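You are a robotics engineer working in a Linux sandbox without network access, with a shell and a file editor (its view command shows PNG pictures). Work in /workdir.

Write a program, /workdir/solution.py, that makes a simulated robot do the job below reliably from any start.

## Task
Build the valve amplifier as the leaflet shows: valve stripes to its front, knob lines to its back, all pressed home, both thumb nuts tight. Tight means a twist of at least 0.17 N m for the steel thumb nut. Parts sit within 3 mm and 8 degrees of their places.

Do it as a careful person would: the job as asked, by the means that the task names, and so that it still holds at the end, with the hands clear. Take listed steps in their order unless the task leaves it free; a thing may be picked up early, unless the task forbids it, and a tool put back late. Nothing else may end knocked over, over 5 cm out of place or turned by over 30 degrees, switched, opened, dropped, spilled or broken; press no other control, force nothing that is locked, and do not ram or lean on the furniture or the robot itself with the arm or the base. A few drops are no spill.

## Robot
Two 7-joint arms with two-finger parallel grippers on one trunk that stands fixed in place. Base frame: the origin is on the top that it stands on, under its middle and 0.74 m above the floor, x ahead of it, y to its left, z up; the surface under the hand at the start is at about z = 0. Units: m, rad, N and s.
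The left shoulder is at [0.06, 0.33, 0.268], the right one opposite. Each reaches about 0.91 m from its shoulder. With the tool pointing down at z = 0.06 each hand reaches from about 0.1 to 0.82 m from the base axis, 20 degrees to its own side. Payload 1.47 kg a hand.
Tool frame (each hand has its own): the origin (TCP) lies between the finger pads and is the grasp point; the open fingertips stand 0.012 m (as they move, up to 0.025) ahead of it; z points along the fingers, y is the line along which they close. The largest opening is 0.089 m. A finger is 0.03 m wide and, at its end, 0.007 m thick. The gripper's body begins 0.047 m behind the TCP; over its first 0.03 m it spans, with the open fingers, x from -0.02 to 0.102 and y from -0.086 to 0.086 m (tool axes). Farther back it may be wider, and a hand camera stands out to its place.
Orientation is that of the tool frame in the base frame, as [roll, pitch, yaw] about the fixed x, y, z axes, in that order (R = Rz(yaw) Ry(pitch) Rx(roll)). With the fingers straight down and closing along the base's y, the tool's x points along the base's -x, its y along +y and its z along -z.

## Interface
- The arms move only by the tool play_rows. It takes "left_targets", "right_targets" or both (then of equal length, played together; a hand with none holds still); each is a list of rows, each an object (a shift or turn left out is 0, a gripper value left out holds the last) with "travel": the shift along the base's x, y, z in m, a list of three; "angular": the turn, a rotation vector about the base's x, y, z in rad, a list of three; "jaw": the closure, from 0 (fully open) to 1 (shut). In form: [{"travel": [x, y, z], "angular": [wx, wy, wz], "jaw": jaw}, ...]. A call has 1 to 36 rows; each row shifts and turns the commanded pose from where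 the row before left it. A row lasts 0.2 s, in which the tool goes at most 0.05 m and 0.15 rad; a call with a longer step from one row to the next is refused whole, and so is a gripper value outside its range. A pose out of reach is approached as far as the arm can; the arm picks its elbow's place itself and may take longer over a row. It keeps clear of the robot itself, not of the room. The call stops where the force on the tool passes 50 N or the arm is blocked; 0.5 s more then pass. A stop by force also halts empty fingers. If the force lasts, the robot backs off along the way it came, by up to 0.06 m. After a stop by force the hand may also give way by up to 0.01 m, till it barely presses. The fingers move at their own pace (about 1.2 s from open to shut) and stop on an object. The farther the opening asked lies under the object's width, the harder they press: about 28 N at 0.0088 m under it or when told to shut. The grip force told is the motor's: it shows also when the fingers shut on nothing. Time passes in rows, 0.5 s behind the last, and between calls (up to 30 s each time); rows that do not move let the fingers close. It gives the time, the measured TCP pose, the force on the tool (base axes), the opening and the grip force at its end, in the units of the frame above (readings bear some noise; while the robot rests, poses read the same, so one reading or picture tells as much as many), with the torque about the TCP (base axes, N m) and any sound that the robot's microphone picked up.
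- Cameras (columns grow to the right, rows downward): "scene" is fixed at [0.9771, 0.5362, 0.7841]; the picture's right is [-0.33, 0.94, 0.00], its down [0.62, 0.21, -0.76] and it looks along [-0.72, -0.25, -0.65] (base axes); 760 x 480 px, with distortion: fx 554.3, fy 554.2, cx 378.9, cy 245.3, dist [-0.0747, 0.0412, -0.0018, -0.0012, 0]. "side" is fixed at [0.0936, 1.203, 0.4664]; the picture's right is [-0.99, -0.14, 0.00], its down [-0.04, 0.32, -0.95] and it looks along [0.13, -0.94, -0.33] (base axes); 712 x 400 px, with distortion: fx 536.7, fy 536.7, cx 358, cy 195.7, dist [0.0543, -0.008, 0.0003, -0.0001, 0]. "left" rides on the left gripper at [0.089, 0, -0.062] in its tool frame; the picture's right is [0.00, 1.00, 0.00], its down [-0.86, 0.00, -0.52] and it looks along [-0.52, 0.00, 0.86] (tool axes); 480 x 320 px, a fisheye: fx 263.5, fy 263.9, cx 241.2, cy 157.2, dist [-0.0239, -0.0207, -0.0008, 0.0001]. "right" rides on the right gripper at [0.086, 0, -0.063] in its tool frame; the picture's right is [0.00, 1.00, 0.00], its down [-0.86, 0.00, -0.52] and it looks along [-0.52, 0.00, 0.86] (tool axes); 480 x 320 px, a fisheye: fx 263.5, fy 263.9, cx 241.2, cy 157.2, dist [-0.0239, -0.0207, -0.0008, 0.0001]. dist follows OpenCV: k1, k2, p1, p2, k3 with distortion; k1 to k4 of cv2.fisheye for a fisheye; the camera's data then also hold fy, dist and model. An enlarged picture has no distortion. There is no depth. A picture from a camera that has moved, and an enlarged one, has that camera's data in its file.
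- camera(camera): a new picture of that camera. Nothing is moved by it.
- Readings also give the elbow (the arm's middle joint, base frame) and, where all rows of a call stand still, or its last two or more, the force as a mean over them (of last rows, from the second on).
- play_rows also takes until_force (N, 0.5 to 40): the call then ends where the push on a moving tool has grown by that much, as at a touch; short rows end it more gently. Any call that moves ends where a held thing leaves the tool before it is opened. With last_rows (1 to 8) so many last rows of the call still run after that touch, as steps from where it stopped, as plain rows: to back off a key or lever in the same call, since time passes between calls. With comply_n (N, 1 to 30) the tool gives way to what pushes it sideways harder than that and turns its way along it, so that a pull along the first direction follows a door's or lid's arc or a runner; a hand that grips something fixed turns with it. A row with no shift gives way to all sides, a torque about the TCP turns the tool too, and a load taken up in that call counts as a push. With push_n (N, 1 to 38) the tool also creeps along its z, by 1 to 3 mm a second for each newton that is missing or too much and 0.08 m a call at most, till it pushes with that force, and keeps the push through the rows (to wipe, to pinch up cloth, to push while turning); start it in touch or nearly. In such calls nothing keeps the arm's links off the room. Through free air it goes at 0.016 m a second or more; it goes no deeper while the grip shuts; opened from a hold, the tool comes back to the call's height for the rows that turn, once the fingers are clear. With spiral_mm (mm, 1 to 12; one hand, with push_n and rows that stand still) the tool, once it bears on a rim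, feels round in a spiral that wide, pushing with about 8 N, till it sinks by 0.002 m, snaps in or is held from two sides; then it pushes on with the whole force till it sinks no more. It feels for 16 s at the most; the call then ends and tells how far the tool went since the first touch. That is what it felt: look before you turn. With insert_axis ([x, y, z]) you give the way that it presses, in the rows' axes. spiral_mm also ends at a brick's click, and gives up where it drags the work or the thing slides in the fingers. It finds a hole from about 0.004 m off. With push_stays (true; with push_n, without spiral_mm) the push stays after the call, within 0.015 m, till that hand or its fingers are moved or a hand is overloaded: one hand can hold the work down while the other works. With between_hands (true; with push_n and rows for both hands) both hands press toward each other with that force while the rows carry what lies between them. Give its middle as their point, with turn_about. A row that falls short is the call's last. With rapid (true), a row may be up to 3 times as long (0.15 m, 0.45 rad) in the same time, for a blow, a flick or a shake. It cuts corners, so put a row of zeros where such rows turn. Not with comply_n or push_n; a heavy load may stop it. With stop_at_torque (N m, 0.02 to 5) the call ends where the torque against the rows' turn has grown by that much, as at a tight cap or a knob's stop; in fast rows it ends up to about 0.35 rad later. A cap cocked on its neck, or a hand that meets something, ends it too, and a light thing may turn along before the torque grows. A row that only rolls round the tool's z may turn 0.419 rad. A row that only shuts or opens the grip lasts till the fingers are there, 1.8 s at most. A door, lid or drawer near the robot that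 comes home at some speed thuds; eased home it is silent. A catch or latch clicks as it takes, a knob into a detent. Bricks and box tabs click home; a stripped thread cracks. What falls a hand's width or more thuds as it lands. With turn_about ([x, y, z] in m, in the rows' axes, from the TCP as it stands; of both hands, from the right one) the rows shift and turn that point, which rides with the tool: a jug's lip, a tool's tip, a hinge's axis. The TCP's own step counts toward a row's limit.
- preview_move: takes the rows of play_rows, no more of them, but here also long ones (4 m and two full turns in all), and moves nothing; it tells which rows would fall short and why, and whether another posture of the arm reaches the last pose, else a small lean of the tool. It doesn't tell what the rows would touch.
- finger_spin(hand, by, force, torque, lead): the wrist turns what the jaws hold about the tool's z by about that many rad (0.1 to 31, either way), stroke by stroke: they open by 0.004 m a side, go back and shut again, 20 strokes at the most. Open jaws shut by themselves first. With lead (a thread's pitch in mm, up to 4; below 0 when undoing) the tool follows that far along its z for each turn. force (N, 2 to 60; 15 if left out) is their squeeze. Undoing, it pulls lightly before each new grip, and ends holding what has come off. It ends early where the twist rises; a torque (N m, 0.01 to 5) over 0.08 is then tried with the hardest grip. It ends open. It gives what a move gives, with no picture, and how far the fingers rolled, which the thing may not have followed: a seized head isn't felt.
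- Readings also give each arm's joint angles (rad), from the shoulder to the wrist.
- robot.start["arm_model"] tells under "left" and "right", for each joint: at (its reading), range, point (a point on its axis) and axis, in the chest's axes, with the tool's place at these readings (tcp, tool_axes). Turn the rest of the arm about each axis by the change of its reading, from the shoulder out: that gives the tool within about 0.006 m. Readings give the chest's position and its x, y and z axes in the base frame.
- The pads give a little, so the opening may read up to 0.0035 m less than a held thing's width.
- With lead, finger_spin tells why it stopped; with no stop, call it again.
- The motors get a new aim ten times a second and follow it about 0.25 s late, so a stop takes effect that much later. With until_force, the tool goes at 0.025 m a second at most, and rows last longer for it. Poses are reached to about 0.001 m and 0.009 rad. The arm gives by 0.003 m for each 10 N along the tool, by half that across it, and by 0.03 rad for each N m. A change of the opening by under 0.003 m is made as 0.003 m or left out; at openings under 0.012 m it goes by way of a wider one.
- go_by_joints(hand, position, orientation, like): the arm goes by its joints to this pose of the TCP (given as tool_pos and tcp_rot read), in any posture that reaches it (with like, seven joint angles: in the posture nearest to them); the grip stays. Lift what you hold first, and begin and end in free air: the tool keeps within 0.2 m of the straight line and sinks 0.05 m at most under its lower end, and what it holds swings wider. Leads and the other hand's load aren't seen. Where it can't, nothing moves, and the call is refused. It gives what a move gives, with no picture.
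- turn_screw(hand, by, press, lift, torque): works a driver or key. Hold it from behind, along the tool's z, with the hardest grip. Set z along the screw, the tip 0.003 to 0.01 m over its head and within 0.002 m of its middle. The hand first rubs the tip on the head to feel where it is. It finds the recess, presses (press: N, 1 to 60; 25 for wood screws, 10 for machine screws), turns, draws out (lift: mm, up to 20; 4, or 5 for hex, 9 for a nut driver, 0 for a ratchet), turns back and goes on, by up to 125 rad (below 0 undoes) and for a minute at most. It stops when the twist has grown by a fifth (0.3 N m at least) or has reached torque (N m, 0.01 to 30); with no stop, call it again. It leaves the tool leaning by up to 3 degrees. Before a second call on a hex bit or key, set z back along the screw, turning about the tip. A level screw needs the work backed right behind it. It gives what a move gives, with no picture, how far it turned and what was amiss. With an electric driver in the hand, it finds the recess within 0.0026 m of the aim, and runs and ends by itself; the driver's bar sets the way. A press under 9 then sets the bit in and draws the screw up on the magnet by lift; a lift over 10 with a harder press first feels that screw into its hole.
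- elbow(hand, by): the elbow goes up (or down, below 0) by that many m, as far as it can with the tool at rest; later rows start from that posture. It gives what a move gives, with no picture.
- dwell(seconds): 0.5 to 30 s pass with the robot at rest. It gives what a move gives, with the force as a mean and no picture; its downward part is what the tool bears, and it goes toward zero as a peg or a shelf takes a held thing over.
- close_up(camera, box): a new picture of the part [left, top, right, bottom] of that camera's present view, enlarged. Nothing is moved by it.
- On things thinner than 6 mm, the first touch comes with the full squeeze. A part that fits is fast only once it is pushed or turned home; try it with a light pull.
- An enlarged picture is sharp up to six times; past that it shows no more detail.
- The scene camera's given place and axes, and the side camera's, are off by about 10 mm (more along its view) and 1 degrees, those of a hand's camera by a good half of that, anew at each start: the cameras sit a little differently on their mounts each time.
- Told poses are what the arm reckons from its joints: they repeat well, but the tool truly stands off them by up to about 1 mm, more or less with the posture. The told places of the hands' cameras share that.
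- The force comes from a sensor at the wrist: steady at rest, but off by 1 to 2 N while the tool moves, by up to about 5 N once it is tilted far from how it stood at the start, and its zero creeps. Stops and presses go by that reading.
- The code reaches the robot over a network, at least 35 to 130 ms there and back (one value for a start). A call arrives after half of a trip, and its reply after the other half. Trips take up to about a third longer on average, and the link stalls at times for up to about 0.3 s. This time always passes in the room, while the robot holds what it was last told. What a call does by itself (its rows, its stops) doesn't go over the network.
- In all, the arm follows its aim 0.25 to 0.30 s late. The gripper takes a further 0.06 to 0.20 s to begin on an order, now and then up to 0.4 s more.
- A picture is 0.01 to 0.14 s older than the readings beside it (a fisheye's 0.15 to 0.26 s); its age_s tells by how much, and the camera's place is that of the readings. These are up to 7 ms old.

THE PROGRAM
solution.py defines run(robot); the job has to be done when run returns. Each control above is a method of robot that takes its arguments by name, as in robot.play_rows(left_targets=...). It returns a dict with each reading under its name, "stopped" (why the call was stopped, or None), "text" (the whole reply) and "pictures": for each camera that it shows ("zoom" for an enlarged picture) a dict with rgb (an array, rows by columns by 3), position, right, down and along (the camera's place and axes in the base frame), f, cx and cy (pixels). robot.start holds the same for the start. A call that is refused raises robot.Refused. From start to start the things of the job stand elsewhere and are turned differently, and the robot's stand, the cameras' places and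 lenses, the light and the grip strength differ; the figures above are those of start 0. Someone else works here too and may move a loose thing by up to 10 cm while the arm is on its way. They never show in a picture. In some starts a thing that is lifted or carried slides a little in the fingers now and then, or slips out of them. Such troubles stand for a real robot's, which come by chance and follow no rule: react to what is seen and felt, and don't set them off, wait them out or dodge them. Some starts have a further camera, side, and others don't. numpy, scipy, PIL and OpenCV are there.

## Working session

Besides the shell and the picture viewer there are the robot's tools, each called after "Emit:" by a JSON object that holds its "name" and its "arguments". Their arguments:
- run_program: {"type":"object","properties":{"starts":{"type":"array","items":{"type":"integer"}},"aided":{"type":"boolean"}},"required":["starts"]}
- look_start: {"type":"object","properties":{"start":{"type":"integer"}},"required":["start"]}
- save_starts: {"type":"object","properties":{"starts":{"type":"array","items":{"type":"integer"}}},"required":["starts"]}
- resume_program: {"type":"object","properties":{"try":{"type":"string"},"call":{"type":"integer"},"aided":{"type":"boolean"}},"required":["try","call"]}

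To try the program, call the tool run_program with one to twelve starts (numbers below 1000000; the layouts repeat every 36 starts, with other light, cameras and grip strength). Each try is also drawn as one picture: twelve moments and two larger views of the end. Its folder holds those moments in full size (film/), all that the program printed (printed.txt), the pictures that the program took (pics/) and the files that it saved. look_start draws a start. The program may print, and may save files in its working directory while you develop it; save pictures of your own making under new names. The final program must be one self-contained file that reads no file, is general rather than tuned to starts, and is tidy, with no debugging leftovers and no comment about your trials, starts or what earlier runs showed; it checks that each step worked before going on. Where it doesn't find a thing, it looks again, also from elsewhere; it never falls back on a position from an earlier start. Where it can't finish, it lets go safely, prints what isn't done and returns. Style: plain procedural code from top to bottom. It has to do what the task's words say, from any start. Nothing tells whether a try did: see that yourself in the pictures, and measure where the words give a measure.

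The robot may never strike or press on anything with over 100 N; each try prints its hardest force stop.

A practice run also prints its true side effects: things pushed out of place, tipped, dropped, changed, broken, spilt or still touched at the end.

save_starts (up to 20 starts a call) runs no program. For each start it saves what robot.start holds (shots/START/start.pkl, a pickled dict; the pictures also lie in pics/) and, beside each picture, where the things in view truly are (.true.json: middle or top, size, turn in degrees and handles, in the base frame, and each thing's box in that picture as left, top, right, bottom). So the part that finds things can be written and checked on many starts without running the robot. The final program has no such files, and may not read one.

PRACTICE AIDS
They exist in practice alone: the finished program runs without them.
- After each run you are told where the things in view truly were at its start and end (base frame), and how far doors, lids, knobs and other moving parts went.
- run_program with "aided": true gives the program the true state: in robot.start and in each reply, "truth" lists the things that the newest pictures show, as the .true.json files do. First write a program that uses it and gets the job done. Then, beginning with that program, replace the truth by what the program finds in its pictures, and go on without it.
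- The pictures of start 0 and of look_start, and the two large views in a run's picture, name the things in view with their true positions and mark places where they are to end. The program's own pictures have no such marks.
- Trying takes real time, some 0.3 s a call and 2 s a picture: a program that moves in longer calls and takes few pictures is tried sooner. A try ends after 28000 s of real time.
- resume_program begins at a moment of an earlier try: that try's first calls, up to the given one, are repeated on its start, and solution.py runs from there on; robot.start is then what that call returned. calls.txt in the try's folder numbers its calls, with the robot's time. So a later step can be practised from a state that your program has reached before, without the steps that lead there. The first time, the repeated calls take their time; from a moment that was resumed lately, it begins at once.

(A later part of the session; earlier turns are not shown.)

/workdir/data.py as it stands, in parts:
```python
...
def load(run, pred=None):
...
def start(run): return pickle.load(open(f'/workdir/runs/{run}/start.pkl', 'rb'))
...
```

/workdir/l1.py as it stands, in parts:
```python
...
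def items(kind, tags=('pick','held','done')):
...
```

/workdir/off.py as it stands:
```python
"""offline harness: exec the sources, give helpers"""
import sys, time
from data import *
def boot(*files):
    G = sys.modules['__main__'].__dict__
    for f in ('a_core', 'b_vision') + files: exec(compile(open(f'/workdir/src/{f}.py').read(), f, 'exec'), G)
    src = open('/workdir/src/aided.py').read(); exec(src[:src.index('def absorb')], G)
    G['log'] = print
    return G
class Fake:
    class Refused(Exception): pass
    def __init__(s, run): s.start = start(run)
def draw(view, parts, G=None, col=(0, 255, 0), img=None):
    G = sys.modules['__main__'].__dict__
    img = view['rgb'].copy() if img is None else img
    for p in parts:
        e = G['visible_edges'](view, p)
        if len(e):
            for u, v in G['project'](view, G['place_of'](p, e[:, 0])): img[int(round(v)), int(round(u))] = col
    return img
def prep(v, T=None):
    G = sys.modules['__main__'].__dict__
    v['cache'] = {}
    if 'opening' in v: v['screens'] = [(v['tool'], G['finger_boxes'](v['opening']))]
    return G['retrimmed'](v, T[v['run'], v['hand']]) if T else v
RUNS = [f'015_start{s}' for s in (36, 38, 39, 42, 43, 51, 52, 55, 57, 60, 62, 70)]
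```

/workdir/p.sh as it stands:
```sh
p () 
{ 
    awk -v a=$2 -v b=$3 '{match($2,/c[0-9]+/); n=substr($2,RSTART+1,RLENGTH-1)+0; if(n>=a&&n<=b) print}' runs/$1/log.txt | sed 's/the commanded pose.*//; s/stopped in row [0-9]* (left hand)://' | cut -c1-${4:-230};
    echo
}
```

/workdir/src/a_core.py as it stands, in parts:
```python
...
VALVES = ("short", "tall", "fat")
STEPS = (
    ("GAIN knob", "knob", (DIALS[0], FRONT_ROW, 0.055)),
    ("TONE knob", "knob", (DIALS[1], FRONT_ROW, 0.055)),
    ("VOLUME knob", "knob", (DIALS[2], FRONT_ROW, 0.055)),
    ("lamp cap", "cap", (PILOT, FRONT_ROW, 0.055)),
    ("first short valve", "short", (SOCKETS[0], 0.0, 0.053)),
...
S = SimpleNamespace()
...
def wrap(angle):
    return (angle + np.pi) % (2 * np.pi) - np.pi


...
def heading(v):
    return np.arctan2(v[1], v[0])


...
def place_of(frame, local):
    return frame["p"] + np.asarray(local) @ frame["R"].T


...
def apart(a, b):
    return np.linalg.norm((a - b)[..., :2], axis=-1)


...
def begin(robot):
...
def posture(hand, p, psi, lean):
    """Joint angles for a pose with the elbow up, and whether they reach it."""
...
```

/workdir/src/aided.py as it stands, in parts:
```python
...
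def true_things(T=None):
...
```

```bash
cd /workdir; . ./p.sh; p 015_start36 66 79 250; grep -h "SEATED" runs/015_*/log.txt | sed 's/^\[[^]]*\] SEATED //' | awk '{print}' | python3 -c "
import sys,re,collections
D=collections.defaultdict(list)
for l in sys.stdin:
    m=re.match(r'(.*) \[(.*)\] (\S+) (\S+)',l); n=m.group(1).split()[-1]; x=[float(v) for v in m.group(2).split(',')]
    D[n].append((round((x[0]**2+x[1]**2)**.5,1),round(x[2],1),int(float(m.group(3))),round(float(m.group(4)))))
for k,v in D.items(): print(k,collections.Counter(v).most_common(14) if k in('knob','cap','valve') else [a[:3] for a in v])
"; grep -h RESULT runs/015_*/log.txt | grep -c False;  grep -h RESULT runs/015_*/log.txt | grep False
```

```text
[59s c66]  . do/feel_along l [0.3008, -0.0306, 0.0381] F [0.2, 0.1, -0.4] w 0.042 q3,7 0.311 -1.18
[60s c67]  . do/set_fingers l [0.3009, -0.0306, 0.038] F [0.0, 0.1, -0.5] w 0.022 q3,7 0.311 -1.18
[61s c68]  . do/rise l [0.3007, -0.0297, 0.063] F [0.3, 0.1, -0.5] w 0.022 q3,7 0.332 -1.213
[66s c69]  . do/travel l [0.2099, 0.3198, 0.1158] F [0.1, -0.1, -0.8] w 0.022 q3,7 -0.686 -0.902
[66s c71] INHAND GAIN knob [-0.1956, -1.1789, -0.1993] tilt 0 yaw -0.3416 
[68s c72]  . do l [0.2098, 0.32, 0.1001] F [0.2, -0.1, -0.3] w 0.022 q3,7 -0.974 -0.702
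[70s c73]  . do/feel_along l [0.2092, 0.3201, 0.0939] F [-0.2, 0.4, -0.3] w 0.022 q3,7 -1.072 -0.642  the force on the tool changed by as much as was asked; 
[78s c74]  . do l [0.2092, 0.3203, 0.0852] F [-3.1, 0.8, -0.2] w 0.022 q3,7 -1.131 -0.663 left hand out of reach, approached as far as the arm can: row 6, 7, 8 (row 6: joint 2, 4 at its end (1 is at the shoulder); short by 0.0 m and 0.0 rad) the left
[79s c75]  . do l [0.2093, 0.3202, 0.0849] F [-7.4, 1.3, 5.4] w 0.022 q3,7 -1.183 -0.602 left hand out of reach, approached as far as the arm can: row 1 (row 1: joint 2, 4 at its end (1 is at the shoulder); short by 0.0 m and 0.0 rad)
[79s c75] RESULT GAIN knob False 0.0009
[81s c76]  . do/set_fingers l [0.2092, 0.3202, 0.085] F [0.2, -0.1, -0.3] w 0.0312 q3,7 -1.182 -0.602
[82s c77]  . do/rise l [0.2097, 0.3199, 0.1204] F [0.2, -0.1, -0.7] w 0.0312 q3,7 -0.911 -0.585
[83s c78]  . do/rest l [0.2097, 0.3199, 0.1203] F [0.0, -0.3, -0.5] w 0.0312 q3,7 -0.913 -0.585
[83s c79] SEATED GAIN knob [-0.4082, 0.2271, 1.0] 0 0.0
[83s c79] choose knob 2.3294 left 4.7124 4.2237 0.03 0.0075 0.0 0.6282

knob [((0.1, 0.0, 0, 0), 3), ((0.3, 0.0, 0, 0), 2), ((0.8, 0.0, 0, 0), 2), ((0.9, 0.0, 0, 1), 2), ((1.1, 0.0, 0, 1), 2), ((0.5, 1.0, 0, 0), 1), ((0.4, 7.9, 38, 12), 1), ((1.1, 1.0, 0, 0), 1), ((0.5, 0.0, 0, 0), 1), ((0.4, 0.0, 0, -1), 1), ((1.1, 0.0, 0, -5), 1), ((0.3, 0.0, 0, -1), 1), ((2.1, 0.0, 0, -13), 1), ((0.8, 0.0, 0, 1), 1)]
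cap [((1.5, 1.0, 0, 13), 1), ((0.4, 0.0, 0, 20), 1), ((1.2, 0.0, 0, -2), 1), ((0.5, 0.0, 0, 27), 1), ((1.2, 0.0, 0, -1), 1), ((0.2, 1.0, 0, 46), 1), ((0.1, 0.0, 0, 18), 1), ((1.5, 0.0, 0, 10), 1), ((0.4, 0.0, 0, 18), 1), ((1.1, 0.0, 0, 8), 1), ((0.4, 0.0, 0, 0), 1)]
valve [((0.0, 0.0, 0, 0), 6), ((0.4, 0.0, 0, 0), 5), ((0.8, 0.0, 0, 0), 5), ((0.1, 0.0, 0, 0), 5), ((0.2, 0.0, 0, 0), 4), ((1.0, 0.0, 0, 0), 3), ((0.0, 0.0, 0, -4), 2), ((0.6, 0.0, 0, 0), 2), ((0.7, 0.0, 0, 0), 2), ((1.4, 0.0, 0, -1), 1), ((0.9, 0.0, 0, 0), 1), ((1.0, 1.0, 0, -5), 1), ((1.3, 1.0, 0, 8), 1), ((1.7, 0.0, 0, 0), 1)]
shield [(0.4, 0.0, 0), (0.2, 0.0, 0), (0.8, 0.0, 0), (0.4, 0.0, 0), (0.4, 0.0, 0), (0.8, 0.0, 0), (1.1, 0.0, 0), (1.0, 0.0, 0), (0.4, 0.0, 0), (0.6, 0.0, 0), (0.7, 0.0, 0), (1.2, 0.0, 0), (0.2, 0.0, 0), (0.1, 0.0, 0), (0.2, 0.0, 0)]
guard [(1.0, 0.0, 0), (0.0, 0.0, 0), (1.0, 0.0, 0), (1.0, 0.0, 0), (0.0, 0.0, 0), (0.0, 0.0, 0), (0.0, 0.0, 0), (1.0, 0.0, 0), (0.0, 0.0, 0), (1.0, 0.0, 0)]
nut [(0.9, -0.5, 0), (0.9, -0.5, 0), (1.5, -0.5, 0), (0.5, -0.5, 0), (0.7, -0.5, 0), (1.7, -0.5, 0), (0.9, -0.5, 0), (1.4, -0.5, 0), (1.2, -0.5, 0), (0.9, -0.5, 0), (0.9, -0.5, 0), (0.4, -0.5, 0), (0.6, -0.5, 0), (75.3, -146.5, 180), (0.5, -0.5, 0), (1.4, -0.5, 0), (0.5, -0.5, 0), (0.5, -0.5, 0), (1.5, -0.5, 0), (0.5, -0.5, 0)]
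9
[79s c75] RESULT GAIN knob False 0.0009
[93s c73] RESULT GAIN knob False 0.0108
[88s c74] RESULT GAIN knob False 0.0098
[329s c197] RESULT first tall valve False 0.0005
[404s c231] RESULT fat valve False -0.0018
[366s c229] RESULT fat valve False 0.0006
[344s c216] RESULT fat valve False -0.0008
[105s c90] RESULT GAIN knob False 0.0017
[94s c75] RESULT GAIN knob False 0.0062
```

```bash
cd /workdir; . ./p.sh; p 015_start55 146 166 250; grep -B6 "fell short" runs/015_*/log.txt | cut -c1-230 | sed 's/runs.015_//; s/log.txt//'
```

```text
[213s c146]  . do/rise l [0.2778, 0.3258, 0.1766] F [0.0, 0.0, -0.2] w 0.0368 q3,7 0.349 1.63
[214s c147]  . do/rest l [0.2778, 0.3257, 0.1765] F [0.0, -0.1, 0.3] w 0.0368 q3,7 0.349 1.63
[214s c148] SEATED first short valve [0.3705, 0.0634, 0.0] 0 -5.0
[214s c148] choose short 0.7014 left 6.9464 4.1539 0.016 0.0133 0.0 0.0
[218s c149]  . do/travel l [0.2824, 0.5614, 0.1346] F [0.1, -0.4, 0.1] w 0.048 q3,7 -0.403 0.007
[221s c151]  . do/feel_along l [0.2828, 0.5619, 0.0749] F [0.0, -0.3, 0.4] w 0.048 q3,7 -0.447 -0.033
[223s c152]  . do/set_fingers l [0.2828, 0.562, 0.075] F [-0.1, 0.4, 0.5] w 0.028 q3,7 -0.447 -0.035
[224s c153]  . do/rise l [0.2824, 0.5616, 0.0999] F [0.1, -0.1, -4.3] w 0.028 q3,7 -0.424 -0.009
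[231s c154]  . do/travel l [0.2875, 0.2667, 0.1985] F [-0.5, -2.3, 4.8] w 0.0295 q3,7 -0.284 -1.651 the left upper arm leant on something, up to 13 N  the force on the tool passed its limit at 62 N (the readings are from after the stop); 
[231s c154] SETBACK second short valve the left hand could not go on:  the force on the tool passed its limit at 62 N (the readings are from after the stop); 
[231s c155] TRUTH 0.0295 [('short', [0.277, 0.326, 0.09], 0), ('short', [0.285, 0.264, 0.176], 11)]
[233s c156]  . set_fingers l [0.2878, 0.2667, 0.1995] F [0.0, -0.3, 0.0] w 0.0491 q3,7 -0.291 -1.655
[235s c157]  . rise l [0.2862, 0.2675, 0.2954] F [-0.2, -0.1, 0.0] w 0.0491 q3,7 -0.222 -1.649
[236s c158]  . rise l [0.2876, 0.2667, 0.3003] F [-0.4, -0.2, 0.0] w 0.0491 q3,7 -0.22 -1.648
[238s c159]  . scan l [0.3504, 0.3297, 0.3643] F [-0.4, 0.0, -0.2] w 0.0 q3,7 -0.475 -1.484
[238s c163] AFTER [('short', [0.277, 0.326, 0.09], 0), ('short', [0.29, 0.262, 0.174], 13)]
[238s c165] NO PART second short valve
[238s c165] choose shield 1.7639 left -1.9722 -1.6057 0.0161 0.0061 0.0 0.037
[242s c166]  . do/travel l [0.4558, 0.1603, 0.1167] F [0.2, -0.2, -0.1] w 0.0584 q3,7 -0.272 -1.581

start55/-[242s c166]  . do/travel l [0.4558, 0.1603, 0.1167] F [0.2, -0.2, -0.1] w 0.0584 q3,7 -0.272 -1.581
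start55/-[245s c168]  . do/feel_along l [0.4558, 0.1609, 0.0539] F [-0.1, -0.1, -0.1] w 0.0584 q3,7 -0.248 -1.632
start55/-[247s c169]  . do/set_fingers l [0.4558, 0.1611, 0.054] F [-0.1, -0.1, 0.4] w 0.0384 q3,7 -0.248 -1.634
start55/-[248s c170]  . do/rise l [0.4557, 0.1608, 0.0797] F [0.1, 0.0, -0.6] w 0.0384 q3,7 -0.253 -1.607
start55/-[251s c171]  . do/travel l [0.2817, 0.3254, 0.2094] F [7.9, -5.3, 10.9] w 0.0377 q3,7 -0.304 -1.323
start55/-[253s c172]  . do/travel l [0.2786, 0.3263, 0.2065] F [11.6, -6.1, 16.3] w 0.0377 q3,7 -0.304 -1.325
start55/:[253s c172] SETBACK first shield the left hand fell short
--
start55/-[302s c223]  . do/set_fingers l [0.3204, -0.1647, 0.0434] F [-0.4, -0.3, 0.1] w 0.044 q3,7 0.45 1.332
start55/-[303s c224]  . do/rise l [0.32, -0.165, 0.0673] F [-0.4, -0.2, -1.9] w 0.044 q3,7 0.469 1.314
start55/-[307s c225]  . do/travel l [0.2739, 0.2218, 0.21] F [1.1, -3.2, 2.6] w 0.044 q3,7 0.19 1.857
start55/-[307s c227] INHAND valve guard [0.7312, -0.2058, -0.3982] tilt 4 yaw -0.2355 
start55/-[309s c228]  . do l [0.2782, 0.2195, 0.2028] F [7.8, -6.7, 17.8] w 0.044 q3,7 0.201 1.857
start55/-[311s c229]  . do l [0.2754, 0.2195, 0.1962] F [11.1, -9.0, 24.8] w 0.0435 q3,7 0.199 1.847
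start55/:[311s c229] SETBACK valve guard the left hand fell short
--
start55/-[330s c244]  . do/set_fingers l [0.4204, -0.0301, 0.0382] F [0.2, -0.1, 0.4] w 0.0248 q3,7 0.583 -0.489
start55/-[332s c245]  . do/rise l [0.4205, -0.0307, 0.0625] F [-0.3, -0.1, -0.5] w 0.0248 q3,7 0.618 -0.52
start55/-[336s c246]  . do/travel l [0.2784, 0.3665, 0.2186] F [-0.4, 0.0, -0.6] w 0.0248 q3,7 0.119 -0.826
start55/-[336s c248] INHAND left thumb nut [-0.4737, -0.4966, 0.4004] tilt 0 yaw 0.1317 
start55/-[338s c249]  . do l [0.2803, 0.3665, 0.208] F [1.2, -2.2, 8.2] w 0.0248 q3,7 0.122 -0.824
start55/-[339s c250]  . do l [0.2802, 0.3663, 0.2066] F [4.1, -3.2, 12.8] w 0.0248 q3,7 0.113 -0.831
start55/:[339s c250] SETBACK left thumb nut the left hand fell short
```

```bash
cd /workdir; grep -B6 -A5 "RESULT.*valve False" runs/015_*/log.txt | grep -v "rise\|rest\|set_fingers" | sed 's/runs.015_//; s/log.txt//; s/stopped in row [0-9]* (left hand)://; s/the commanded pose.*//; s/q3,7 [-0-9. ]*//; s/the force on the tool changed by as much as was asked/TOUCH/' | cut -c1-330
```

```text
start39/-[313s c191]  . do/travel l [0.3129, 0.19, 0.1636] F [0.1, 0.4, -0.6] w 0.0295 
start39/-[313s c193] INHAND first tall valve [0.0048, -0.6479, -0.2014] tilt 0 yaw -0.1786 
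start39/-[315s c194]  . do l [0.3146, 0.1895, 0.1473] F [0.1, 0.5, -0.7] w 0.0295 
start39/-[317s c195]  . do/feel_along l [0.3141, 0.1897, 0.1412] F [-0.2, 0.7, -0.9] w 0.0295 TOUCH; 
start39/-[326s c196]  . do l [0.3131, 0.1852, 0.1325] F [-1.2, 1.5, 2.7] w 0.0295 the left tool went since the first touch: [-0.0013, -0.0043, 0.0006]  it sank and bears again, or is held from two sides; 
start39/-[329s c197]  . do l [0.3144, 0.1854, 0.1315] F [-8.9, 5.7, 29.2] w 0.0295 
start39/:[329s c197] RESULT first tall valve False 0.0005
start39/-[334s c202] SEATED first tall valve [-1.0, 0.0, 1.0] 0 -5.0
--
start39/-[388s c225]  . do/travel l [0.3299, 0.0867, 0.1636] F [0.1, 0.5, -0.5] w 0.0371 
start39/-[388s c227] INHAND fat valve [-0.1594, -0.5424, 0.0011] tilt 1 yaw 0.0127 
start39/-[390s c228]  . do l [0.3306, 0.0865, 0.1479] F [0.1, 0.2, -0.7] w 0.0371 
start39/-[392s c229]  . do/feel_along l [0.3297, 0.0865, 0.1407] F [-0.4, 0.4, -1.2] w 0.0371 TOUCH; 
start39/-[402s c230]  . do l [0.3275, 0.0829, 0.1317] F [-1.6, 1.4, 2.5] w 0.0371 the left tool went since the first touch: [-0.0025, -0.0034, 0.0002]  it sank and bears again, or is held from two sides; 
start39/-[404s c231]  . do l [0.3321, 0.0818, 0.1292] F [-3.1, 4.7, 27.9] w 0.0371 
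start39/:[404s c231] RESULT fat valve False -0.0018
start39/-[410s c236] SEATED fat valve [-1.2692, -0.2804, 1.0] 0 8.0
--
start42/-[351s c223]  . do/travel l [0.2608, 0.0978, 0.1651] F [-0.1, -0.3, -0.2] w 0.0376 
start42/-[351s c225] INHAND fat valve [0.1726, -0.1132, -0.1002] tilt 0 yaw -0.2046 
start42/-[352s c226]  . do l [0.2615, 0.0985, 0.1477] F [-0.1, 0.0, -0.3] w 0.0376 
start42/-[354s c227]  . do/feel_along l [0.2618, 0.0985, 0.1418] F [-0.2, -0.1, -0.3] w 0.0376 TOUCH; 
start42/-[364s c228]  . do l [0.2588, 0.0953, 0.133] F [-1.1, 1.3, 3.7] w 0.0376 the left tool went since the first touch: [-0.0029, -0.0027, 0.0005]  it sank and bears again, or is held from two sides; 
start42/-[366s c229]  . do l [0.2626, 0.0924, 0.1306] F [-2.9, 5.5, 28.4] w 0.0376 
start42/:[366s c229] RESULT fat valve False 0.0006
start42/-[372s c234] SEATED fat valve [-0.5933, 0.4557, 1.0] 0 10.0
--
start60/-[330s c210]  . do/travel l [0.2801, 0.1009, 0.1635] F [0.7, -0.1, -0.2] w 0.0372 
start60/-[330s c212] INHAND fat valve [-0.4044, -0.9887, -0.7016] tilt 0 yaw -0.1334 
start60/-[332s c213]  . do l [0.2816, 0.1006, 0.1477] F [0.3, 0.4, -0.3] w 0.0372 
start60/-[334s c214]  . do/feel_along l [0.2811, 0.1007, 0.1414] F [-0.8, 0.1, -0.5] w 0.0372 TOUCH; 
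start60/-[342s c215]  . do l [0.2778, 0.098, 0.1327] F [-1.1, 1.0, 3.1] w 0.0372 the left tool went since the first touch: [-0.0035, -0.0025, 0.0005]  it sank and bears again, or is held from two sides; 
start60/-[344s c216]  . do l [0.2818, 0.0958, 0.1302] F [-2.7, 5.8, 28.7] w 0.0372 
start60/:[344s c216] RESULT fat valve False -0.0008
start60/-[350s c221] SEATED fat valve [-1.1849, -0.0158, 1.0] 0 1.0
```

```bash
cd /workdir; for k in knob cap shield guard nut; do echo == $k; grep -h -B4 "RESULT.*$k" runs/015_start{38,43,57}/log.txt | grep -v "INHAND\|^--\|travel" | sed 's/stopped in row [0-9]* (left hand)://; s/the commanded pose.*//; s/q3,7 [-0-9. ]*//; s/the force on the tool changed by as much as was asked/TOUCH/' | cut -c1-250 | tail -13; done
```

```text
== knob
[131s c113] RESULT VOLUME knob True -0.0005
[70s c71]  . do l [0.2447, 0.3088, 0.1] F [-0.1, 0.4, 0.1] w 0.0221 
[74s c72]  . do/feel_along l [0.245, 0.3088, 0.0846] F [-0.1, 0.3, 0.7] w 0.0221 TOUCH; 
[77s c73]  . do l [0.2453, 0.3088, 0.0831] F [-7.4, 1.9, 25.0] w 0.0221 heard: snap
[77s c73] RESULT GAIN knob True -0.0009
[98s c87]  . do l [0.2348, 0.2574, 0.0996] F [0.1, -0.4, 0.3] w 0.0221 
[102s c88]  . do/feel_along l [0.2351, 0.2567, 0.0844] F [-0.2, 0.0, 1.1] w 0.0221 TOUCH; 
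[104s c89]  . do l [0.2348, 0.2569, 0.0832] F [-10.9, 0.4, 23.3] w 0.0221 heard: snap
[104s c89] RESULT TONE knob True -0.0008
[125s c103]  . do l [0.2244, 0.2055, 0.0989] F [0.0, 0.1, 0.2] w 0.0221 
[127s c104]  . do/feel_along l [0.2247, 0.2051, 0.0934] F [-0.3, -0.1, 0.2] w 0.0221 TOUCH; 
[134s c105]  . do l [0.2236, 0.2054, 0.0831] F [0.0, -0.1, 0.9] w 0.0221 the left tool went since the first touch: [-0.0011, 0.0001, -0.0012] heard: snap  it sank and bears again, or is held from two sides; 
[134s c105] RESULT VOLUME knob True -0.0009
== cap
[164s c117]  . do l [0.2419, 0.1269, 0.0958] F [0.1, -0.2, -0.1] w 0.0209 
[167s c118]  . do/feel_along l [0.2416, 0.1263, 0.0836] F [-0.1, 0.0, 0.0] w 0.0209 TOUCH; 
[170s c119]  . do l [0.2425, 0.1265, 0.0793] F [-6.0, 7.7, 24.4] w 0.0209 heard: snap
[170s c119] RESULT lamp cap True -0.0032
[151s c127]  . do l [0.2369, 0.1056, 0.0953] F [0.3, -0.3, -0.1] w 0.0206 
[153s c128]  . do/feel_along l [0.2369, 0.1054, 0.089] F [0.1, -0.1, 0.0] w 0.0203 TOUCH; 
[155s c129]  . do l [0.2363, 0.1064, 0.0816] F [-0.1, -0.3, -0.6] w 0.0203 the left tool went since the first touch: [-0.0009, 0.0011, -0.0072] heard: snap  it sank and bears again, or is held from two sides; 
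[155s c129] RESULT lamp cap True -0.0009
[154s c118]  . do l [0.2094, 0.1297, 0.0963] F [0.2, -0.2, 0.2] w 0.0205 
[156s c119]  . do/feel_along l [0.2098, 0.1295, 0.0895] F [-0.5, -0.2, 0.7] w 0.0205 TOUCH; 
[158s c120]  . do l [0.209, 0.1292, 0.0813] F [-0.6, -0.2, 0.2] w 0.0205 the left tool went since the first touch: [-0.0007, 0.0003, -0.0079] heard: snap  it sank and bears again, or is held from two sides; 
[158s c120] RESULT lamp cap True -0.0012
== shield
[254s c166]  . do l [0.3058, 0.3088, 0.1855] F [0.2, 0.0, -0.4] w 0.0383 
[261s c167]  . do/feel_along l [0.3063, 0.3089, 0.1186] F [0.1, 0.4, 0.4] w 0.0383 TOUCH; 
[267s c168]  . do l [0.3047, 0.3089, 0.1056] F [-0.3, 0.4, 1.1] w 0.038 the left tool went since the first touch: [-0.0018, 0.0, -0.0131]  it sank and bears again, or is held from two sides; 
[267s c168] RESULT first shield -0.0004
[243s c176]  . do l [0.2798, 0.2952, 0.1859] F [0.0, -0.3, -0.4] w 0.0388 
[251s c177]  . do/feel_along l [0.28, 0.2947, 0.1065] F [0.3, -0.6, 0.3] w 0.0388 TOUCH; 
[251s c177] RESULT first shield 0.0015
== guard
[377s c234]  . do l [0.3033, 0.2066, 0.1924] F [-0.3, 0.6, -1.3] w 0.0441 
[381s c235]  . do/feel_along l [0.3036, 0.206, 0.1735] F [-0.6, 0.5, 0.5] w 0.0441 TOUCH; 
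[381s c235] RESULT valve guard -0.0005
[370s c243]  . do l [0.2903, 0.1913, 0.1954] F [0.3, -0.4, -1.5] w 0.0441 
[374s c244]  . do/feel_along l [0.2903, 0.1903, 0.1762] F [0.0, -0.1, -0.1] w 0.0441 TOUCH; 
[374s c244] RESULT valve guard -0.0008
[322s c214]  . do l [0.2857, 0.1936, 0.1919] F [0.0, 0.2, -1.0] w 0.0442 
[326s c215]  . do/feel_along l [0.2857, 0.1936, 0.1729] F [0.5, -0.1, 0.5] w 0.0442 TOUCH; 
[326s c215] RESULT valve guard -0.0011
== nut
[392s c257]  . do l [0.2764, 0.3349, 0.2023] F [0.2, -0.3, -0.7] w 0.0245 
[395s c258]  . do/feel_along l [0.2761, 0.3348, 0.1929] F [0.3, -0.3, 0.3] w 0.0245 TOUCH; 
[395s c258] RESULT left thumb nut 0.0004
[417s c272]  . do l [0.3053, 0.0456, 0.2029] F [0.1, -0.5, -0.8] w 0.0245 
[419s c273]  . do/feel_along l [0.3056, 0.045, 0.1973] F [0.0, 0.1, 0.0] w 0.0245 TOUCH; 
[427s c274]  . do l [0.3047, 0.047, 0.192] F [0.0, -0.8, 0.4] w 0.0245 the left tool went since the first touch: [-0.0012, 0.0023, -0.0051]  it sank and bears again, or is held from two sides; 
[427s c274] RESULT right thumb nut -0.0015
[345s c228]  . do l [0.312, 0.3358, 0.2029] F [-0.2, 0.2, -0.3] w 0.025 
[348s c229]  . do/feel_along l [0.3131, 0.3356, 0.193] F [0.5, 0.2, 0.4] w 0.025 TOUCH; 
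[348s c229] RESULT left thumb nut -0.0005
[368s c243]  . do l [0.2566, 0.0513, 0.2026] F [0.2, 0.1, -0.4] w 0.0243 
[371s c244]  . do/feel_along l [0.2561, 0.0512, 0.1928] F [0.1, 0.2, 0.3] w 0.0243 TOUCH; 
[371s c244] RESULT right thumb nut -0.0007
```

```bash
cd /workdir; cat > m1.py <<'E'
from off import *
import json
boot('c_shapes','d_find')
for s in range(36):
    T={}
    for f in glob.glob(f'shots/{s}/pics/*.true.json'):
        d=json.load(open(f)); d=d if isinstance(d,list) else d.get('things') or d.get('truth')
        for t in true_things(d): T[t['kind'],tuple(t['p'].round(2))]=t
    T=list(T.values()); c=[t for t in T if t['kind']=='chassis'][0]
    L,R=np.array([.06,.33,0]),np.array([.06,-.33,0])
    g=place_of(c,STEPS[0][2]); yaw=heading(c['R'][:,0])
    V=sorted([t for t in T if t['kind'] in VALVES],key=lambda t:apart(t['p'],L))
    K=[t for t in T if t['kind'] in('knob','cap','nut','guard')]
    print(s,f"gain r {apart(g,L):.3f} sock {apart(place_of(c,STEPS[4][2]),L):.2f} valves",' '.join(f"{t['kind'][0]}{apart(t['p'],L):.3f}/{np.degrees(wrap(heading(-t['R'][:,1])-heading(t['p']-L))):.0f}" for t in V[:3]),f"| small far {max(apart(t['p'],L) for t in K):.2f} nearR {min(apart(t['p'],R) for t in K):.2f} n={len(T)}")
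E
python3 m1.py
```

```text
0 gain r 0.150 sock 0.21 valves s0.196/165 f0.258/-174 t0.263/135 | small far 0.56 nearR 0.29 n=15
1 gain r 0.176 sock 0.24 valves s0.199/166 f0.262/-174 t0.265/136 | small far 0.56 nearR 0.29 n=16
2 gain r 0.185 sock 0.25 valves s0.199/166 f0.262/-174 t0.265/136 | small far 0.55 nearR 0.27 n=16
3 gain r 0.182 sock 0.24 valves s0.240/174 t0.297/144 f0.307/-169 | small far 0.59 nearR 0.29 n=16
4 gain r 0.168 sock 0.23 valves s0.192/166 f0.254/-173 t0.259/135 | small far 0.56 nearR 0.28 n=15
5 gain r 0.354 sock 0.38 valves t0.200/-163 s0.229/-125 s0.275/155 | small far 0.80 nearR 0.22 n=15
6 gain r 0.204 sock 0.26 valves s0.199/166 f0.262/-174 t0.265/136 | small far 0.56 nearR 0.29 n=16
7 gain r 0.163 sock 0.22 valves s0.199/166 f0.262/-174 t0.265/136 | small far 0.55 nearR 0.29 n=16
8 gain r 0.143 sock 0.20 valves s0.204/163 f0.264/-176 t0.273/134 | small far 0.56 nearR 0.29 n=16
9 gain r 0.183 sock 0.24 valves s0.235/170 t0.296/141 f0.300/-172 | small far 0.59 nearR 0.32 n=15
10 gain r 0.192 sock 0.25 valves s0.240/174 t0.297/144 f0.307/-169 | small far 0.59 nearR 0.33 n=15
11 gain r 0.151 sock 0.21 valves s0.199/164 f0.260/-175 t0.268/134 | small far 0.55 nearR 0.29 n=16
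12 gain r 0.178 sock 0.24 valves s0.193/168 f0.256/-172 t0.257/137 | small far 0.57 nearR 0.28 n=15
13 gain r 0.152 sock 0.21 valves s0.199/166 f0.262/-174 t0.265/136 | small far 0.56 nearR 0.28 n=15
14 gain r 0.174 sock 0.24 valves s0.199/166 f0.262/-174 t0.265/136 | small far 0.56 nearR 0.29 n=16
15 gain r 0.350 sock 0.40 valves t0.208/-160 s0.240/-124 s0.282/157 | small far 0.81 nearR 0.21 n=16
16 gain r 0.172 sock 0.23 valves s0.199/166 t0.261/-165 f0.262/-174 | small far 0.55 nearR 0.28 n=15
17 gain r 0.176 sock 0.24 valves s0.194/168 f0.257/-172 t0.259/137 | small far 0.56 nearR 0.29 n=15
18 gain r 0.161 sock 0.22 valves s0.199/166 f0.262/-174 t0.265/136 | small far 0.56 nearR 0.30 n=16
19 gain r 0.155 sock 0.22 valves s0.199/166 f0.262/-174 t0.265/136 | small far 0.57 nearR 0.28 n=15
20 gain r 0.144 sock 0.20 valves s0.191/169 t0.255/137 f0.255/-171 | small far 0.56 nearR 0.30 n=15
21 gain r 0.185 sock 0.25 valves s0.199/166 f0.262/-174 t0.265/136 | small far 0.56 nearR 0.29 n=15
22 gain r 0.205 sock 0.27 valves s0.199/166 f0.262/-174 t0.265/136 | small far 0.56 nearR 0.29 n=16
23 gain r 0.156 sock 0.22 valves s0.199/166 f0.262/-174 t0.265/136 | small far 0.56 nearR 0.29 n=15
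24 gain r 0.163 sock 0.22 valves s0.199/166 f0.262/-174 t0.265/136 | small far 0.56 nearR 0.28 n=15
25 gain r 0.155 sock 0.22 valves s0.202/165 f0.264/-174 t0.269/135 | small far 0.55 nearR 0.27 n=15
26 gain r 0.139 sock 0.20 valves s0.199/166 f0.262/-174 t0.265/136 | small far 0.56 nearR 0.28 n=16
27 gain r 0.140 sock 0.20 valves s0.205/161 f0.265/-177 t0.275/133 | small far 0.56 nearR 0.29 n=15
28 gain r 0.221 sock 0.28 valves s0.253/164 f0.313/-177 t0.319/137 | small far 0.60 nearR 0.32 n=15
29 gain r 0.165 sock 0.23 valves s0.199/166 f0.262/-174 t0.265/136 | small far 0.56 nearR 0.29 n=16
30 gain r 0.160 sock 0.22 valves s0.207/163 f0.267/-176 t0.275/134 | small far 0.55 nearR 0.28 n=15
31 gain r 0.155 sock 0.22 valves s0.199/166 f0.262/-174 t0.265/136 | small far 0.56 nearR 0.29 n=16
32 gain r 0.174 sock 0.23 valves s0.193/166 f0.255/-174 t0.260/135 | small far 0.56 nearR 0.27 n=16
33 gain r 0.164 sock 0.22 valves s0.200/162 f0.260/-177 t0.270/133 | small far 0.56 nearR 0.29 n=16
34 gain r 0.142 sock 0.20 valves s0.187/167 f0.251/-172 t0.251/136 | small far 0.56 nearR 0.29 n=15
35 gain r 0.148 sock 0.21 valves s0.199/166 f0.262/-174 t0.265/136 | small far 0.56 nearR 0.29 n=16
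```

```bash
cd /workdir; cat > m2.py <<'E'
from off import *
boot('c_shapes','d_find')
begin(Fake(RUNS[0]))
a=S.arms['left']
for k in range(7): print(np.round(a['point'][k],3),np.round(a['axis'][k],2),a['range'][k],a['at'][k])
print(a['tcp'], list(S.robot.start.keys()))
t=time.time()
for d in (0,45,90,135,165):
  for lean in (-.55,1.05):
    p=np.array([.45,.33,.05]); q,ok=posture('left',p,np.radians(d),lean); print(d,lean,q.round(2),ok)
print(time.time()-t)
E
python3 m2.py; grep -h "heard" runs/01[345]*/log.txt | grep -o "heard.*" | cut -c1-40 | sort | uniq -c; grep -h "finger_spin\|spin" runs/014_start40/log.txt | cut -c1-420 | head; cat runs/014_start40/printed.txt | cut -c1-300 | tail -12
```

```text
[0.06 0.33 0.  ] [ 0.  0. -1.] [-3.05433, 3.05433] -0.72082
[0.06 0.33 0.  ] [-0.66  0.75  0.  ] [-2.02458, 2.05949] -0.30107
[-0.005  0.273  0.28 ] [ 0.22  0.2  -0.96] [-3.05433, 3.05433] 0.28658
[0.041 0.293 0.295] [-0.43  0.9   0.08] [-0.05236, 3.15905] 2.11132
[0.357 0.446 0.285] [-0.86 -0.44  0.25] [-3.05433, 3.05433] 0.08657
[0.357 0.446 0.285] [-0.45  0.89  0.  ] [-1.65806, 3.10669] 1.32034
[0.425 0.48  0.188] [-0. -0.  1.] [-3.05433, 3.05433] 2.67367
[0.4248, 0.4799, 0.0381] ['stopped', 'text', 'time_s', 'left_tool_pos', 'left_tcp_rot', 'left_wrist_force', 'left_wrist_torque', 'left_gripper_width', 'left_finger_force', 'left_joint angles', 'left_elbow', 'right_tool_pos', 'right_tcp_rot', 'right_wrist_force', 'right_wrist_torque', 'right_gripper_width', 'right_finger_force', 'right_joint angles', 'right_elbow', 'chest position', 'chest axes', 'truth', 'pictures', 'arm_model']
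0 -0.55 [0.   0.44 0.   1.99 0.   1.26 0.  ] True
0 1.05 [-0.    0.77  0.    2.89  0.   -1.57 -0.  ] True
45 -0.55 [-0.16  0.37 -0.01  2.12  0.34  1.14  0.4 ] True
45 1.05 [ 0.35  0.19  0.07  2.69 -1.78  0.99  2.84] True
90 -0.55 [-0.22  0.19 -0.02  2.42  0.76  0.83  0.73] True
90 1.05 [ 0.44  0.47  0.03  2.21 -0.95  1.3   2.72] True
135 -0.55 [-0.04  0.04 -0.04  2.66  1.42  0.41  0.96] True
135 1.05 [ 0.27  0.75  0.01  1.69 -0.44  1.68  2.82] True
165 -0.55 [ 0.23  0.06 -0.12  2.6   2.22  0.11  0.79] True
165 1.05 [ 0.1   0.87 -0.    1.45 -0.15  1.86  3.  ] False
0.038559913635253906
     63 heard: snap
     21 heard: snap stopped in row 8 (left hand)
      3 heard: snap stopped in row 8 (right hand
      2 heard: thud
      1 heard: thud stopped in row 7 (left hand)
right_tool_pos: [0.2223, 0.2277, 0.1306]
right_tcp_rot: [3.14, -0.007, -0.517]
right_wrist_force: [0.2, -0.5, -0.2]
right_wrist_torque: [0.07, 0.04, -0.02]
right_gripper_width: 0.0219
right_finger_force: 27.7
right_joint angles: [1.178, 0.471, 0.133, 1.698, -0.079, 0.981, 1.857]
right_elbow: [0.122, -0.1611, 0.505]
right hand out of reach, approached as far as the arm can: row 1 (row 1: the arm would meet the other arm; short by 0.02 m and 0.0 rad)
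right joints allow a turn about the tool's z of: [0.175, 0.0]
chest position: [-0.0001, 0.0001, 0.2678]
chest axes: [[1.0, 0.0, 0.0], [0.0, 1.0, 0.0], [0.0, 0.0, 1.0]]grep: runs/014_start40/log.txt: No such file or directory
```

```bash
cd /workdir; grep -il "spin\|twist" runs/*/printed.txt runs/*/calls.txt; grep -ih "twist\|rolled" runs/01[1-4]*/printed.txt | cut -c1-420 | head -14; grep -h spin runs/01[1-4]*/calls.txt | cut -c1-200 | head -12
```

```text
runs/012_start1/calls.txt
204 442.3 s finger_spin
205 506.4 s finger_spin
206 548.8 s finger_spin
226 644.6 s finger_spin
227 717.8 s finger_spin
228 761.1 s finger_spin
```

```bash
cd /workdir; ls runs/012_start1; tail -42 runs/012_start1/printed.txt | cut -c1-330; sed -n 200,208p runs/012_start1/calls.txt; grep -n -A12 "finger_spin" runs/012_start1/solution.py | tail -30
```

```text
a0.pkl
a0.png
a1.pkl
a1.png
a2.pkl
a2.png
a3.pkl
a3.png
b00.pkl
b00.png
b01.pkl
b01.png
b02.pkl
b02.png
b03.pkl
b03.png
b10.pkl
b10.png
b11.pkl
b11.png
b12.pkl
b12.png
b13.pkl
b13.png
calls.txt
film
film.png
log.txt
pics
printed.txt
solution.py
200 366.5 s close_up
201 369.2 s play_rows
202 375.6 s play_rows
203 375.7 s close_up
204 442.3 s finger_spin
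205 506.4 s finger_spin
206 548.8 s finger_spin
207 549.7 s play_rows
208 550.8 s dwell
131:            r=upd(robot.finger_spin(hand=h,by=31,force=15,torque=.25,lead=1.0));brief(h,'spin');log([l for l in r['text'].split('\n') if not l.startswith(('right','chest','left_'))], [k for k in r if not k.startswith(('right','chest','left_'))])
132-            log(truth(robot,'steel thumb nut',W(x,0,0)))
133-            if 'twist' in r['text']: break
134-        up(robot,h,.23);rest(robot);zoom(robot,h,f'b{k}3',W(x,0,.165),.03);up(robot,h,.27)
```

```bash
cd /workdir; tail -40 runs/012_start1/log.txt | cut -c1-520; sed -n 118,134p runs/012_start1/solution.py
```

```text
['stopped', 'text', 'time_s', 'left_tool_pos', 'left_tcp_rot', 'left_wrist_force', 'left_wrist_torque', 'left_gripper_width', 'left_finger_force', 'left_joint angles', 'left_elbow', 'right_tool_pos', 'right_tcp_rot', 'right_wrist_force', 'right_wrist_torque', 'right_gripper_width', 'right_finger_force', 'right_joint angles', 'right_elbow', "left joints allow a turn about the tool's z of", 'chest position', 'chest axes', 'truth', 'pictures', 'arm_model']
rim t 313.1 [0.2894, 0.2598, 0.1414] [3.14, 0.003, -1.742] F [-0.7, -0.2, 0.3] Tz 0.01 w 0.0324 0.2 ['stopped in row 12 (left hand): the force on the tool changed by as much as ']
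rim35 t 315.4 [0.2915, 0.2592, 0.1404] [3.124, 0.002, -1.744] F [-10.8, 3.4, 35.4] Tz 0.01 w 0.0355 8.5 []
guard grip t 329.6 [0.3205, -0.1652, 0.0466] [-3.134, 0.0, 0.0] F [-0.5, -0.6, -0.6] Tz 0.01 w 0.0441 27.8 []
lift t 331.3 [0.3206, -0.1653, 0.2395] [-3.136, 0.002, 0.0] F [0.2, -0.3, -1.9] Tz 0.0 w 0.0441 28.4 []
hover t 336.5 [0.2805, 0.2092, 0.2007] [-3.14, -0.001, -1.745] F [-0.3, -0.5, -1.7] Tz 0.01 w 0.0441 27.9 []
touch t 340.0 [0.2807, 0.2093, 0.1891] [3.142, 0.004, -1.745] F [-0.4, -0.7, -0.3] Tz -0.04 w 0.0441 27.9 ['stopped in row 14 (left hand): the force on the tool changed by as much as ']
spiral t 347.3 [0.2782, 0.2112, 0.1755] [-3.122, -0.03, -1.747] F [-1.7, 0.1, 2.4] Tz 0.07 w 0.0441 27.8 ['the left tool went since the first touch: [-0.0025, 0.0021, -0.0074]', 'stopped in row 8 (left hand): it sank and bears again, or is held from two ']
{'name': 'valve guard', 'centre': [0.279, 0.21, 0.161], 'size': [0.32, 0.044, 0.012], 'yaw': -100.0, 'tilt': 0, 'foot_top_z': [0.155, 0.167]}
nut grip t 360.9 [0.4199, -0.0303, 0.0381] [3.141, 0.0, -0.174] F [-0.3, -0.3, -0.2] Tz 0.0 w 0.0246 27.8 []
touch t 369.2 [0.2553, 0.0655, 0.1968] [3.142, 0.005, -0.182] F [-0.1, 0.4, 0.1] Tz 0.01 w 0.0246 27.8 ['stopped in row 10 (left hand): the force on the tool changed by as much as ']
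spiral t 375.6 [0.2554, 0.0666, 0.192] [-3.133, 0.0, -0.174] F [0.2, 0.0, 0.6] Tz 0.0 w 0.0246 27.3 ['the left tool went since the first touch: [-0.0005, 0.001, -0.0045]', 'stopped in row 8 (left hand): it sank and bears again, or is held from two ']
spin t 442.3 [0.2541, 0.0659, 0.1969] [3.128, -0.008, 1.733] F [0.1, -0.5, -0.4] Tz 0.02 w 0.0374 0.0 ['fingers rolled: 20.071', 'strokes: 7']
['time_s: 442.3', 'fingers rolled: 20.071', 'strokes: 7'] ['stopped', 'text', 'time_s', 'fingers rolled', 'strokes', 'truth', 'pictures']
{'name': 'steel thumb nut', 'centre': [0.254, 0.065, 0.169], 'size': [0.025, 0.025, 0.017], 'yaw': -156.0, 'tilt': 0, 'foot_top_z': [0.161, 0.178]}
spin t 506.4 [0.254, 0.065, 0.1968] [3.119, -0.007, 1.724] F [0.0, -0.2, -0.8] Tz 0.01 w 0.0374 0.0 ['fingers rolled: 12.566', 'strokes: 5']
['time_s: 506.4', 'fingers rolled: 12.566', 'strokes: 5'] ['stopped', 'text', 'time_s', 'fingers rolled', 'strokes', 'truth', 'pictures']
{'name': 'steel thumb nut', 'centre': [0.254, 0.065, 0.167], 'size': [0.025, 0.025, 0.017], 'yaw': -154.0, 'tilt': 0, 'foot_top_z': [0.159, 0.176]}
spin t 548.8 [0.2539, 0.0664, 0.196] [3.133, 0.024, -2.777] F [-0.1, -0.2, -0.3] Tz 0.0 w 0.0374 0.1 ['fingers rolled: 5.376', 'strokes: 4', 'stopped: the twist at the wrist rose to the torque asked for']
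['time_s: 548.8', 'fingers rolled: 5.376', 'strokes: 4', 'stopped: the twist at the wrist rose to the torque asked for'] ['stopped', 'text', 'time_s', 'fingers rolled', 'strokes', 'truth', 'pictures']
{'name': 'steel thumb nut', 'centre': [0.254, 0.065, 0.166], 'size': [0.025, 0.025, 0.017], 'yaw': -111.0, 'tilt': 0, 'foot_top_z': [0.158, 0.175]}
nut grip t 563.8 [0.4201, -0.0898, 0.0368] [-3.138, 0.0, -0.18] F [0.0, 0.5, -0.6] Tz 0.0 w 0.0246 27.6 []
touch t 574.0 [0.3051, 0.3519, 0.1977] [3.138, 0.002, -0.173] F [-1.4, -0.3, -1.6] Tz 0.0 w 0.0246 27.7 ['stopped in row 10 (left hand): the force on the tool changed by as much as ']
spiral t 579.8 [0.304, 0.3517, 0.1936] [-3.14, -0.016, -0.183] F [-0.5, -0.3, -0.4] Tz -0.01 w 0.0246 27.4 ['the left tool went since the first touch: [-0.0005, 0.0, -0.0002]', 'stopped in row 8 (left hand): it sank and bears again, or is held from two ']
spin t 644.6 [0.3034, 0.3525, 0.2001] [-3.14, 0.011, 2.428] F [0.1, -0.2, -0.7] Tz 0.0 w 0.0374 0.0 ['fingers rolled: 19.373', 'strokes: 7']
['time_s: 644.6', 'fingers rolled: 19.373', 'strokes: 7'] ['stopped', 'text', 'time_s', 'fingers rolled', 'strokes', 'truth', 'pictures']
{'name': 'steel thumb nut', 'centre': [0.304, 0.351, 0.169], 'size': [0.025, 0.025, 0.017], 'yaw': -116.0, 'tilt': 0, 'foot_top_z': [0.161, 0.178]}
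spin t 717.8 [0.3047, 0.3513, 0.1968] [-3.139, 0.007, 2.304] F [-0.4, -0.4, -0.8] Tz 0.01 w 0.0374 0.0 ['fingers rolled: 12.566', 'strokes: 5']
['time_s: 717.8', 'fingers rolled: 12.566', 'strokes: 5'] ['stopped', 'text', 'time_s', 'fingers rolled', 'strokes', 'truth', 'pictures']
{'name': 'steel thumb nut', 'centre': [0.304, 0.351, 0.167], 'size': [0.025, 0.025, 0.017], 'yaw': -124.0, 'tilt': 0, 'foot_top_z': [0.159, 0.176]}
spin t 761.1 [0.3033, 0.3523, 0.1963] [-3.129, 0.001, -2.749] F [0.1, -0.2, -0.8] Tz 0.0 w 0.0363 0.1 ['fingers rolled: 5.219', 'strokes: 4', 'stopped: the twist at the wrist rose to the torque asked for']
['time_s: 761.1', 'fingers rolled: 5.219', 'strokes: 4', 'stopped: the twist at the wrist rose to the torque asked for'] ['stopped', 'text', 'time_s', 'fingers rolled', 'strokes', 'truth', 'pictures']
{'name': 'steel thumb nut', 'centre': [0.304, 0.351, 0.166], 'size': [0.025, 0.025, 0.017], 'yaw': -110.0, 'tilt': 0, 'foot_top_z': [0.158, 0.175]}
    move(robot,h,[*xy,.046],R);rest(robot);grip(robot,h,0);brief(h,'guard grip');up(robot,h,.24);brief(h,'lift')
    R=down(A);move(robot,h,W(0,0,.24),R);move(robot,h,W(0,0,.2),R);rest(robot);snap(robot,h,'a1');brief(h,'hover')
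    touch(robot,h,.035,3,.001); brief(h,'touch')
    push(robot,h,10,spiral_mm=4);brief(h,'spiral');snap(robot,h,'a2')
    grip(robot,h,.06);up(robot,h,.27);rest(robot);log(truth(robot,'valve guard',W(0,0,0)));snap(robot,h,'a3')
    for k,(xy,x) in enumerate([((.42,-.03),.145),((.42,-.09),-.145)]):
        R=down(D(-10))
        move(robot,h,[*xy,.27],R,jaw=.5);move(robot,h,[*xy,.085],R);rest(robot);zoom(robot,h,f'b{k}0',np.array([*xy,.02]),.03)
        move(robot,h,[*xy,.038],R);rest(robot);grip(robot,h,0);brief(h,'nut grip');up(robot,h,.24)
        move(robot,h,W(x,0,.24),R);move(robot,h,W(x,0,.205),R);rest(robot);zoom(robot,h,f'b{k}1',W(x,0,.175),.03)
        touch(robot,h,.025,3,.001); brief(h,'touch')
        push(robot,h,8,spiral_mm=3);brief(h,'spiral');zoom(robot,h,f'b{k}2',W(x,0,.175),.03)
        for i in range(3):
            r=upd(robot.finger_spin(hand=h,by=31,force=15,torque=.25,lead=1.0));brief(h,'spin');log([l for l in r['text'].split('\n') if not l.startswith(('right','chest','left_'))], [k for k in r if not k.startswith(('right','chest','left_'))])
            log(truth(robot,'steel thumb nut',W(x,0,0)))
            if 'twist' in r['text']: break
        up(robot,h,.23);rest(robot);zoom(robot,h,f'b{k}3',W(x,0,.165),.03);up(robot,h,.27)
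```

```bash
cd /workdir; grep -l solve_trim *.py; cat $(grep -l "trims.pkl','wb'\|trims.pkl', 'wb'" *.py); cat l13.py l14.py; grep -l "'held'" l*.py
```

```text
prep.py
"""calibrate each run, store trims"""
from off import *
boot('models')
T = {}
for run in RUNS:
    begin(Fake(run))
    for hand in HANDS:
        V = load(run, lambda d: d['tag'] == 'calib' and d['hand'] == hand)
        if not V: continue
        S.chassis = ch = [t for t in true_things(V[0]['truth']) if t['kind'] == 'chassis'][0]
        sight = []
        for v in V:
            v['screens'] = hand_screens(v)
            c = locate(v, [ch], .014, [.003, .003, .004, .01, .01, .02]); sight.append((v, fit(v, c, [.003, .003, .004, .01, .01, .02], .0003)))
        trim, c = solve_trim(sight); T[run, hand] = trim; T[run, 'chassis'] = c
        t3, c3 = solve_trim(sight[1:4] + sight[5:])
        print(run, hand, (trim * 1000).round(1), 'ch', ((c['p'] - ch['p']) * 1000).round(1)[:2], np.degrees(wrap(heading(c['R'][:, 0]) - heading(ch['R'][:, 0]))).round(2), 'd4', ((t3 - trim) * 1000).round(1), min(s['score'] for _, s in sight).__round__(2))
pickle.dump(T, open('trims.pkl', 'wb'))
from off import *
boot('c_shapes','d_find')
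T = pickle.load(open('trims.pkl','rb'))
for run in RUNS:
    begin(Fake(run))
    V=[prep(v) for v in load(run, lambda d: d['tag']=='survey' and d['time']<40)]
    TT=[]
    for v in V:
        for t in true_things(v['truth']):
            if not any(np.linalg.norm(t['p']-o['p'])<.003 for o in TT): TT.append(t)
    def rep(kind,F):
        t=[t for t in TT if t['kind']==kind]
        if not t: print(kind,'no truth',F[0]['p'].round(3),round(F[0]['score'],2)); return
        t=t[0]; m=np.pi if kind=='guard' else 2*np.pi
        e=[(round(float(np.linalg.norm(f['p']-t['p']))*1000),round(float(np.degrees((heading(f['R'][:,0])-heading(t['R'][:,0])+m/2)%m-m/2))),round(f['score'],2)) for f in F]
        print('  ',kind,'%.1fs'%(time.time()-t0),e[:2],'false',[x[2] for x in e if x[0]>25 or abs(x[1])>6][:2])
    print(run,len(V))
    t0=time.time(); F=find_large(V,'chassis'); rep('chassis',F); S.chassis=T[run,'chassis']
    V=[retrimmed(v,T[run,v['hand']]) for v in V]
    t0=time.time(); F=find_large(V,'leaflet'); rep('leaflet',F); S.leaflet=F[0]
    t0=time.time(); F=find_large(V,'guard',.02); rep('guard',F)
from off import *
boot('c_shapes','d_find')
T = pickle.load(open('trims.pkl','rb'))
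for run in RUNS:
    begin(Fake(run))
    V=[prep(v) for v in load(run, lambda d: (d['tag']=='survey' or d['tag'][:2]==('near','chassis')) and d['time']<50)]
    TT=[]
    for v in V:
        for t in true_things(v['truth']):
            if not any(np.linalg.norm(t['p']-o['p'])<.003 for o in TT): TT.append(t)
    print(run)
    for v in V:
        if v['tag']!='survey':
            sc=[locate(v,[g],.014,[.004,.004,.004,.01,.01,.03],1)['score'] for g in aliases(T[run,'chassis'])]; print('   alias',round(sc[4],2),np.sort(sc)[::-1][1:3].round(2),end='')
    V=[retrimmed(v,T[run,v['hand']]) for v in V if v['tag']=='survey']
    S.chassis=T[run,'chassis']; lf=[t for t in TT if t['kind']=='leaflet'][0]
    S.leaflet=max([locate(v,[lf],.016,[.004,.004,.004,.01,.01,.03],2) for v in V if v['dist'] is not None],key=lambda t:t['score']); print('  leaf',((S.leaflet['p']-lf['p'])*1000).round(1))
    S.loose=[t for t in TT if t['kind']=='guard']
    t0=time.time(); C=candidates(V,[k for k in PARTS if k!='guard'],False,.007); t1=time.time()-t0
    def walk(C):
        out=[]
        for c in C:
            if is_taken(c): continue
            o=min([t for t in TT if t['kind'] in PARTS],key=lambda t: apart(middle(t),middle(c)))
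            if apart(middle(o),middle(c))<.015 and not any(o is l for l in S.loose): S.loose.append(o); out.append(f"{o['kind']}{'' if o['kind']==c['kind'] else '<'+c['kind']}{'' if o['tilt']<9 else '(T)'}:{c['score']:.2f}")
            else: out.append(f"[x{c['kind']}:{c['score']:.2f}]")
            if len(S.loose)==14: break
        return out
    print('   %.0fs'%t1,' '.join(walk(C)[:22]))
    miss=[t for t in TT if t['kind'] in PARTS and not any(t is l for l in S.loose)]
    if miss:
        t0=time.time(); C=candidates(V,{t['kind'] for t in miss},True,.004); print('   MISSING',[(t['kind'],t['tilt']) for t in miss],'%.0fs'%(time.time()-t0),' '.join(walk(C)[:8]))
l1.py
l2.py
l3.py
l5.py
l7.py
l8.py
```

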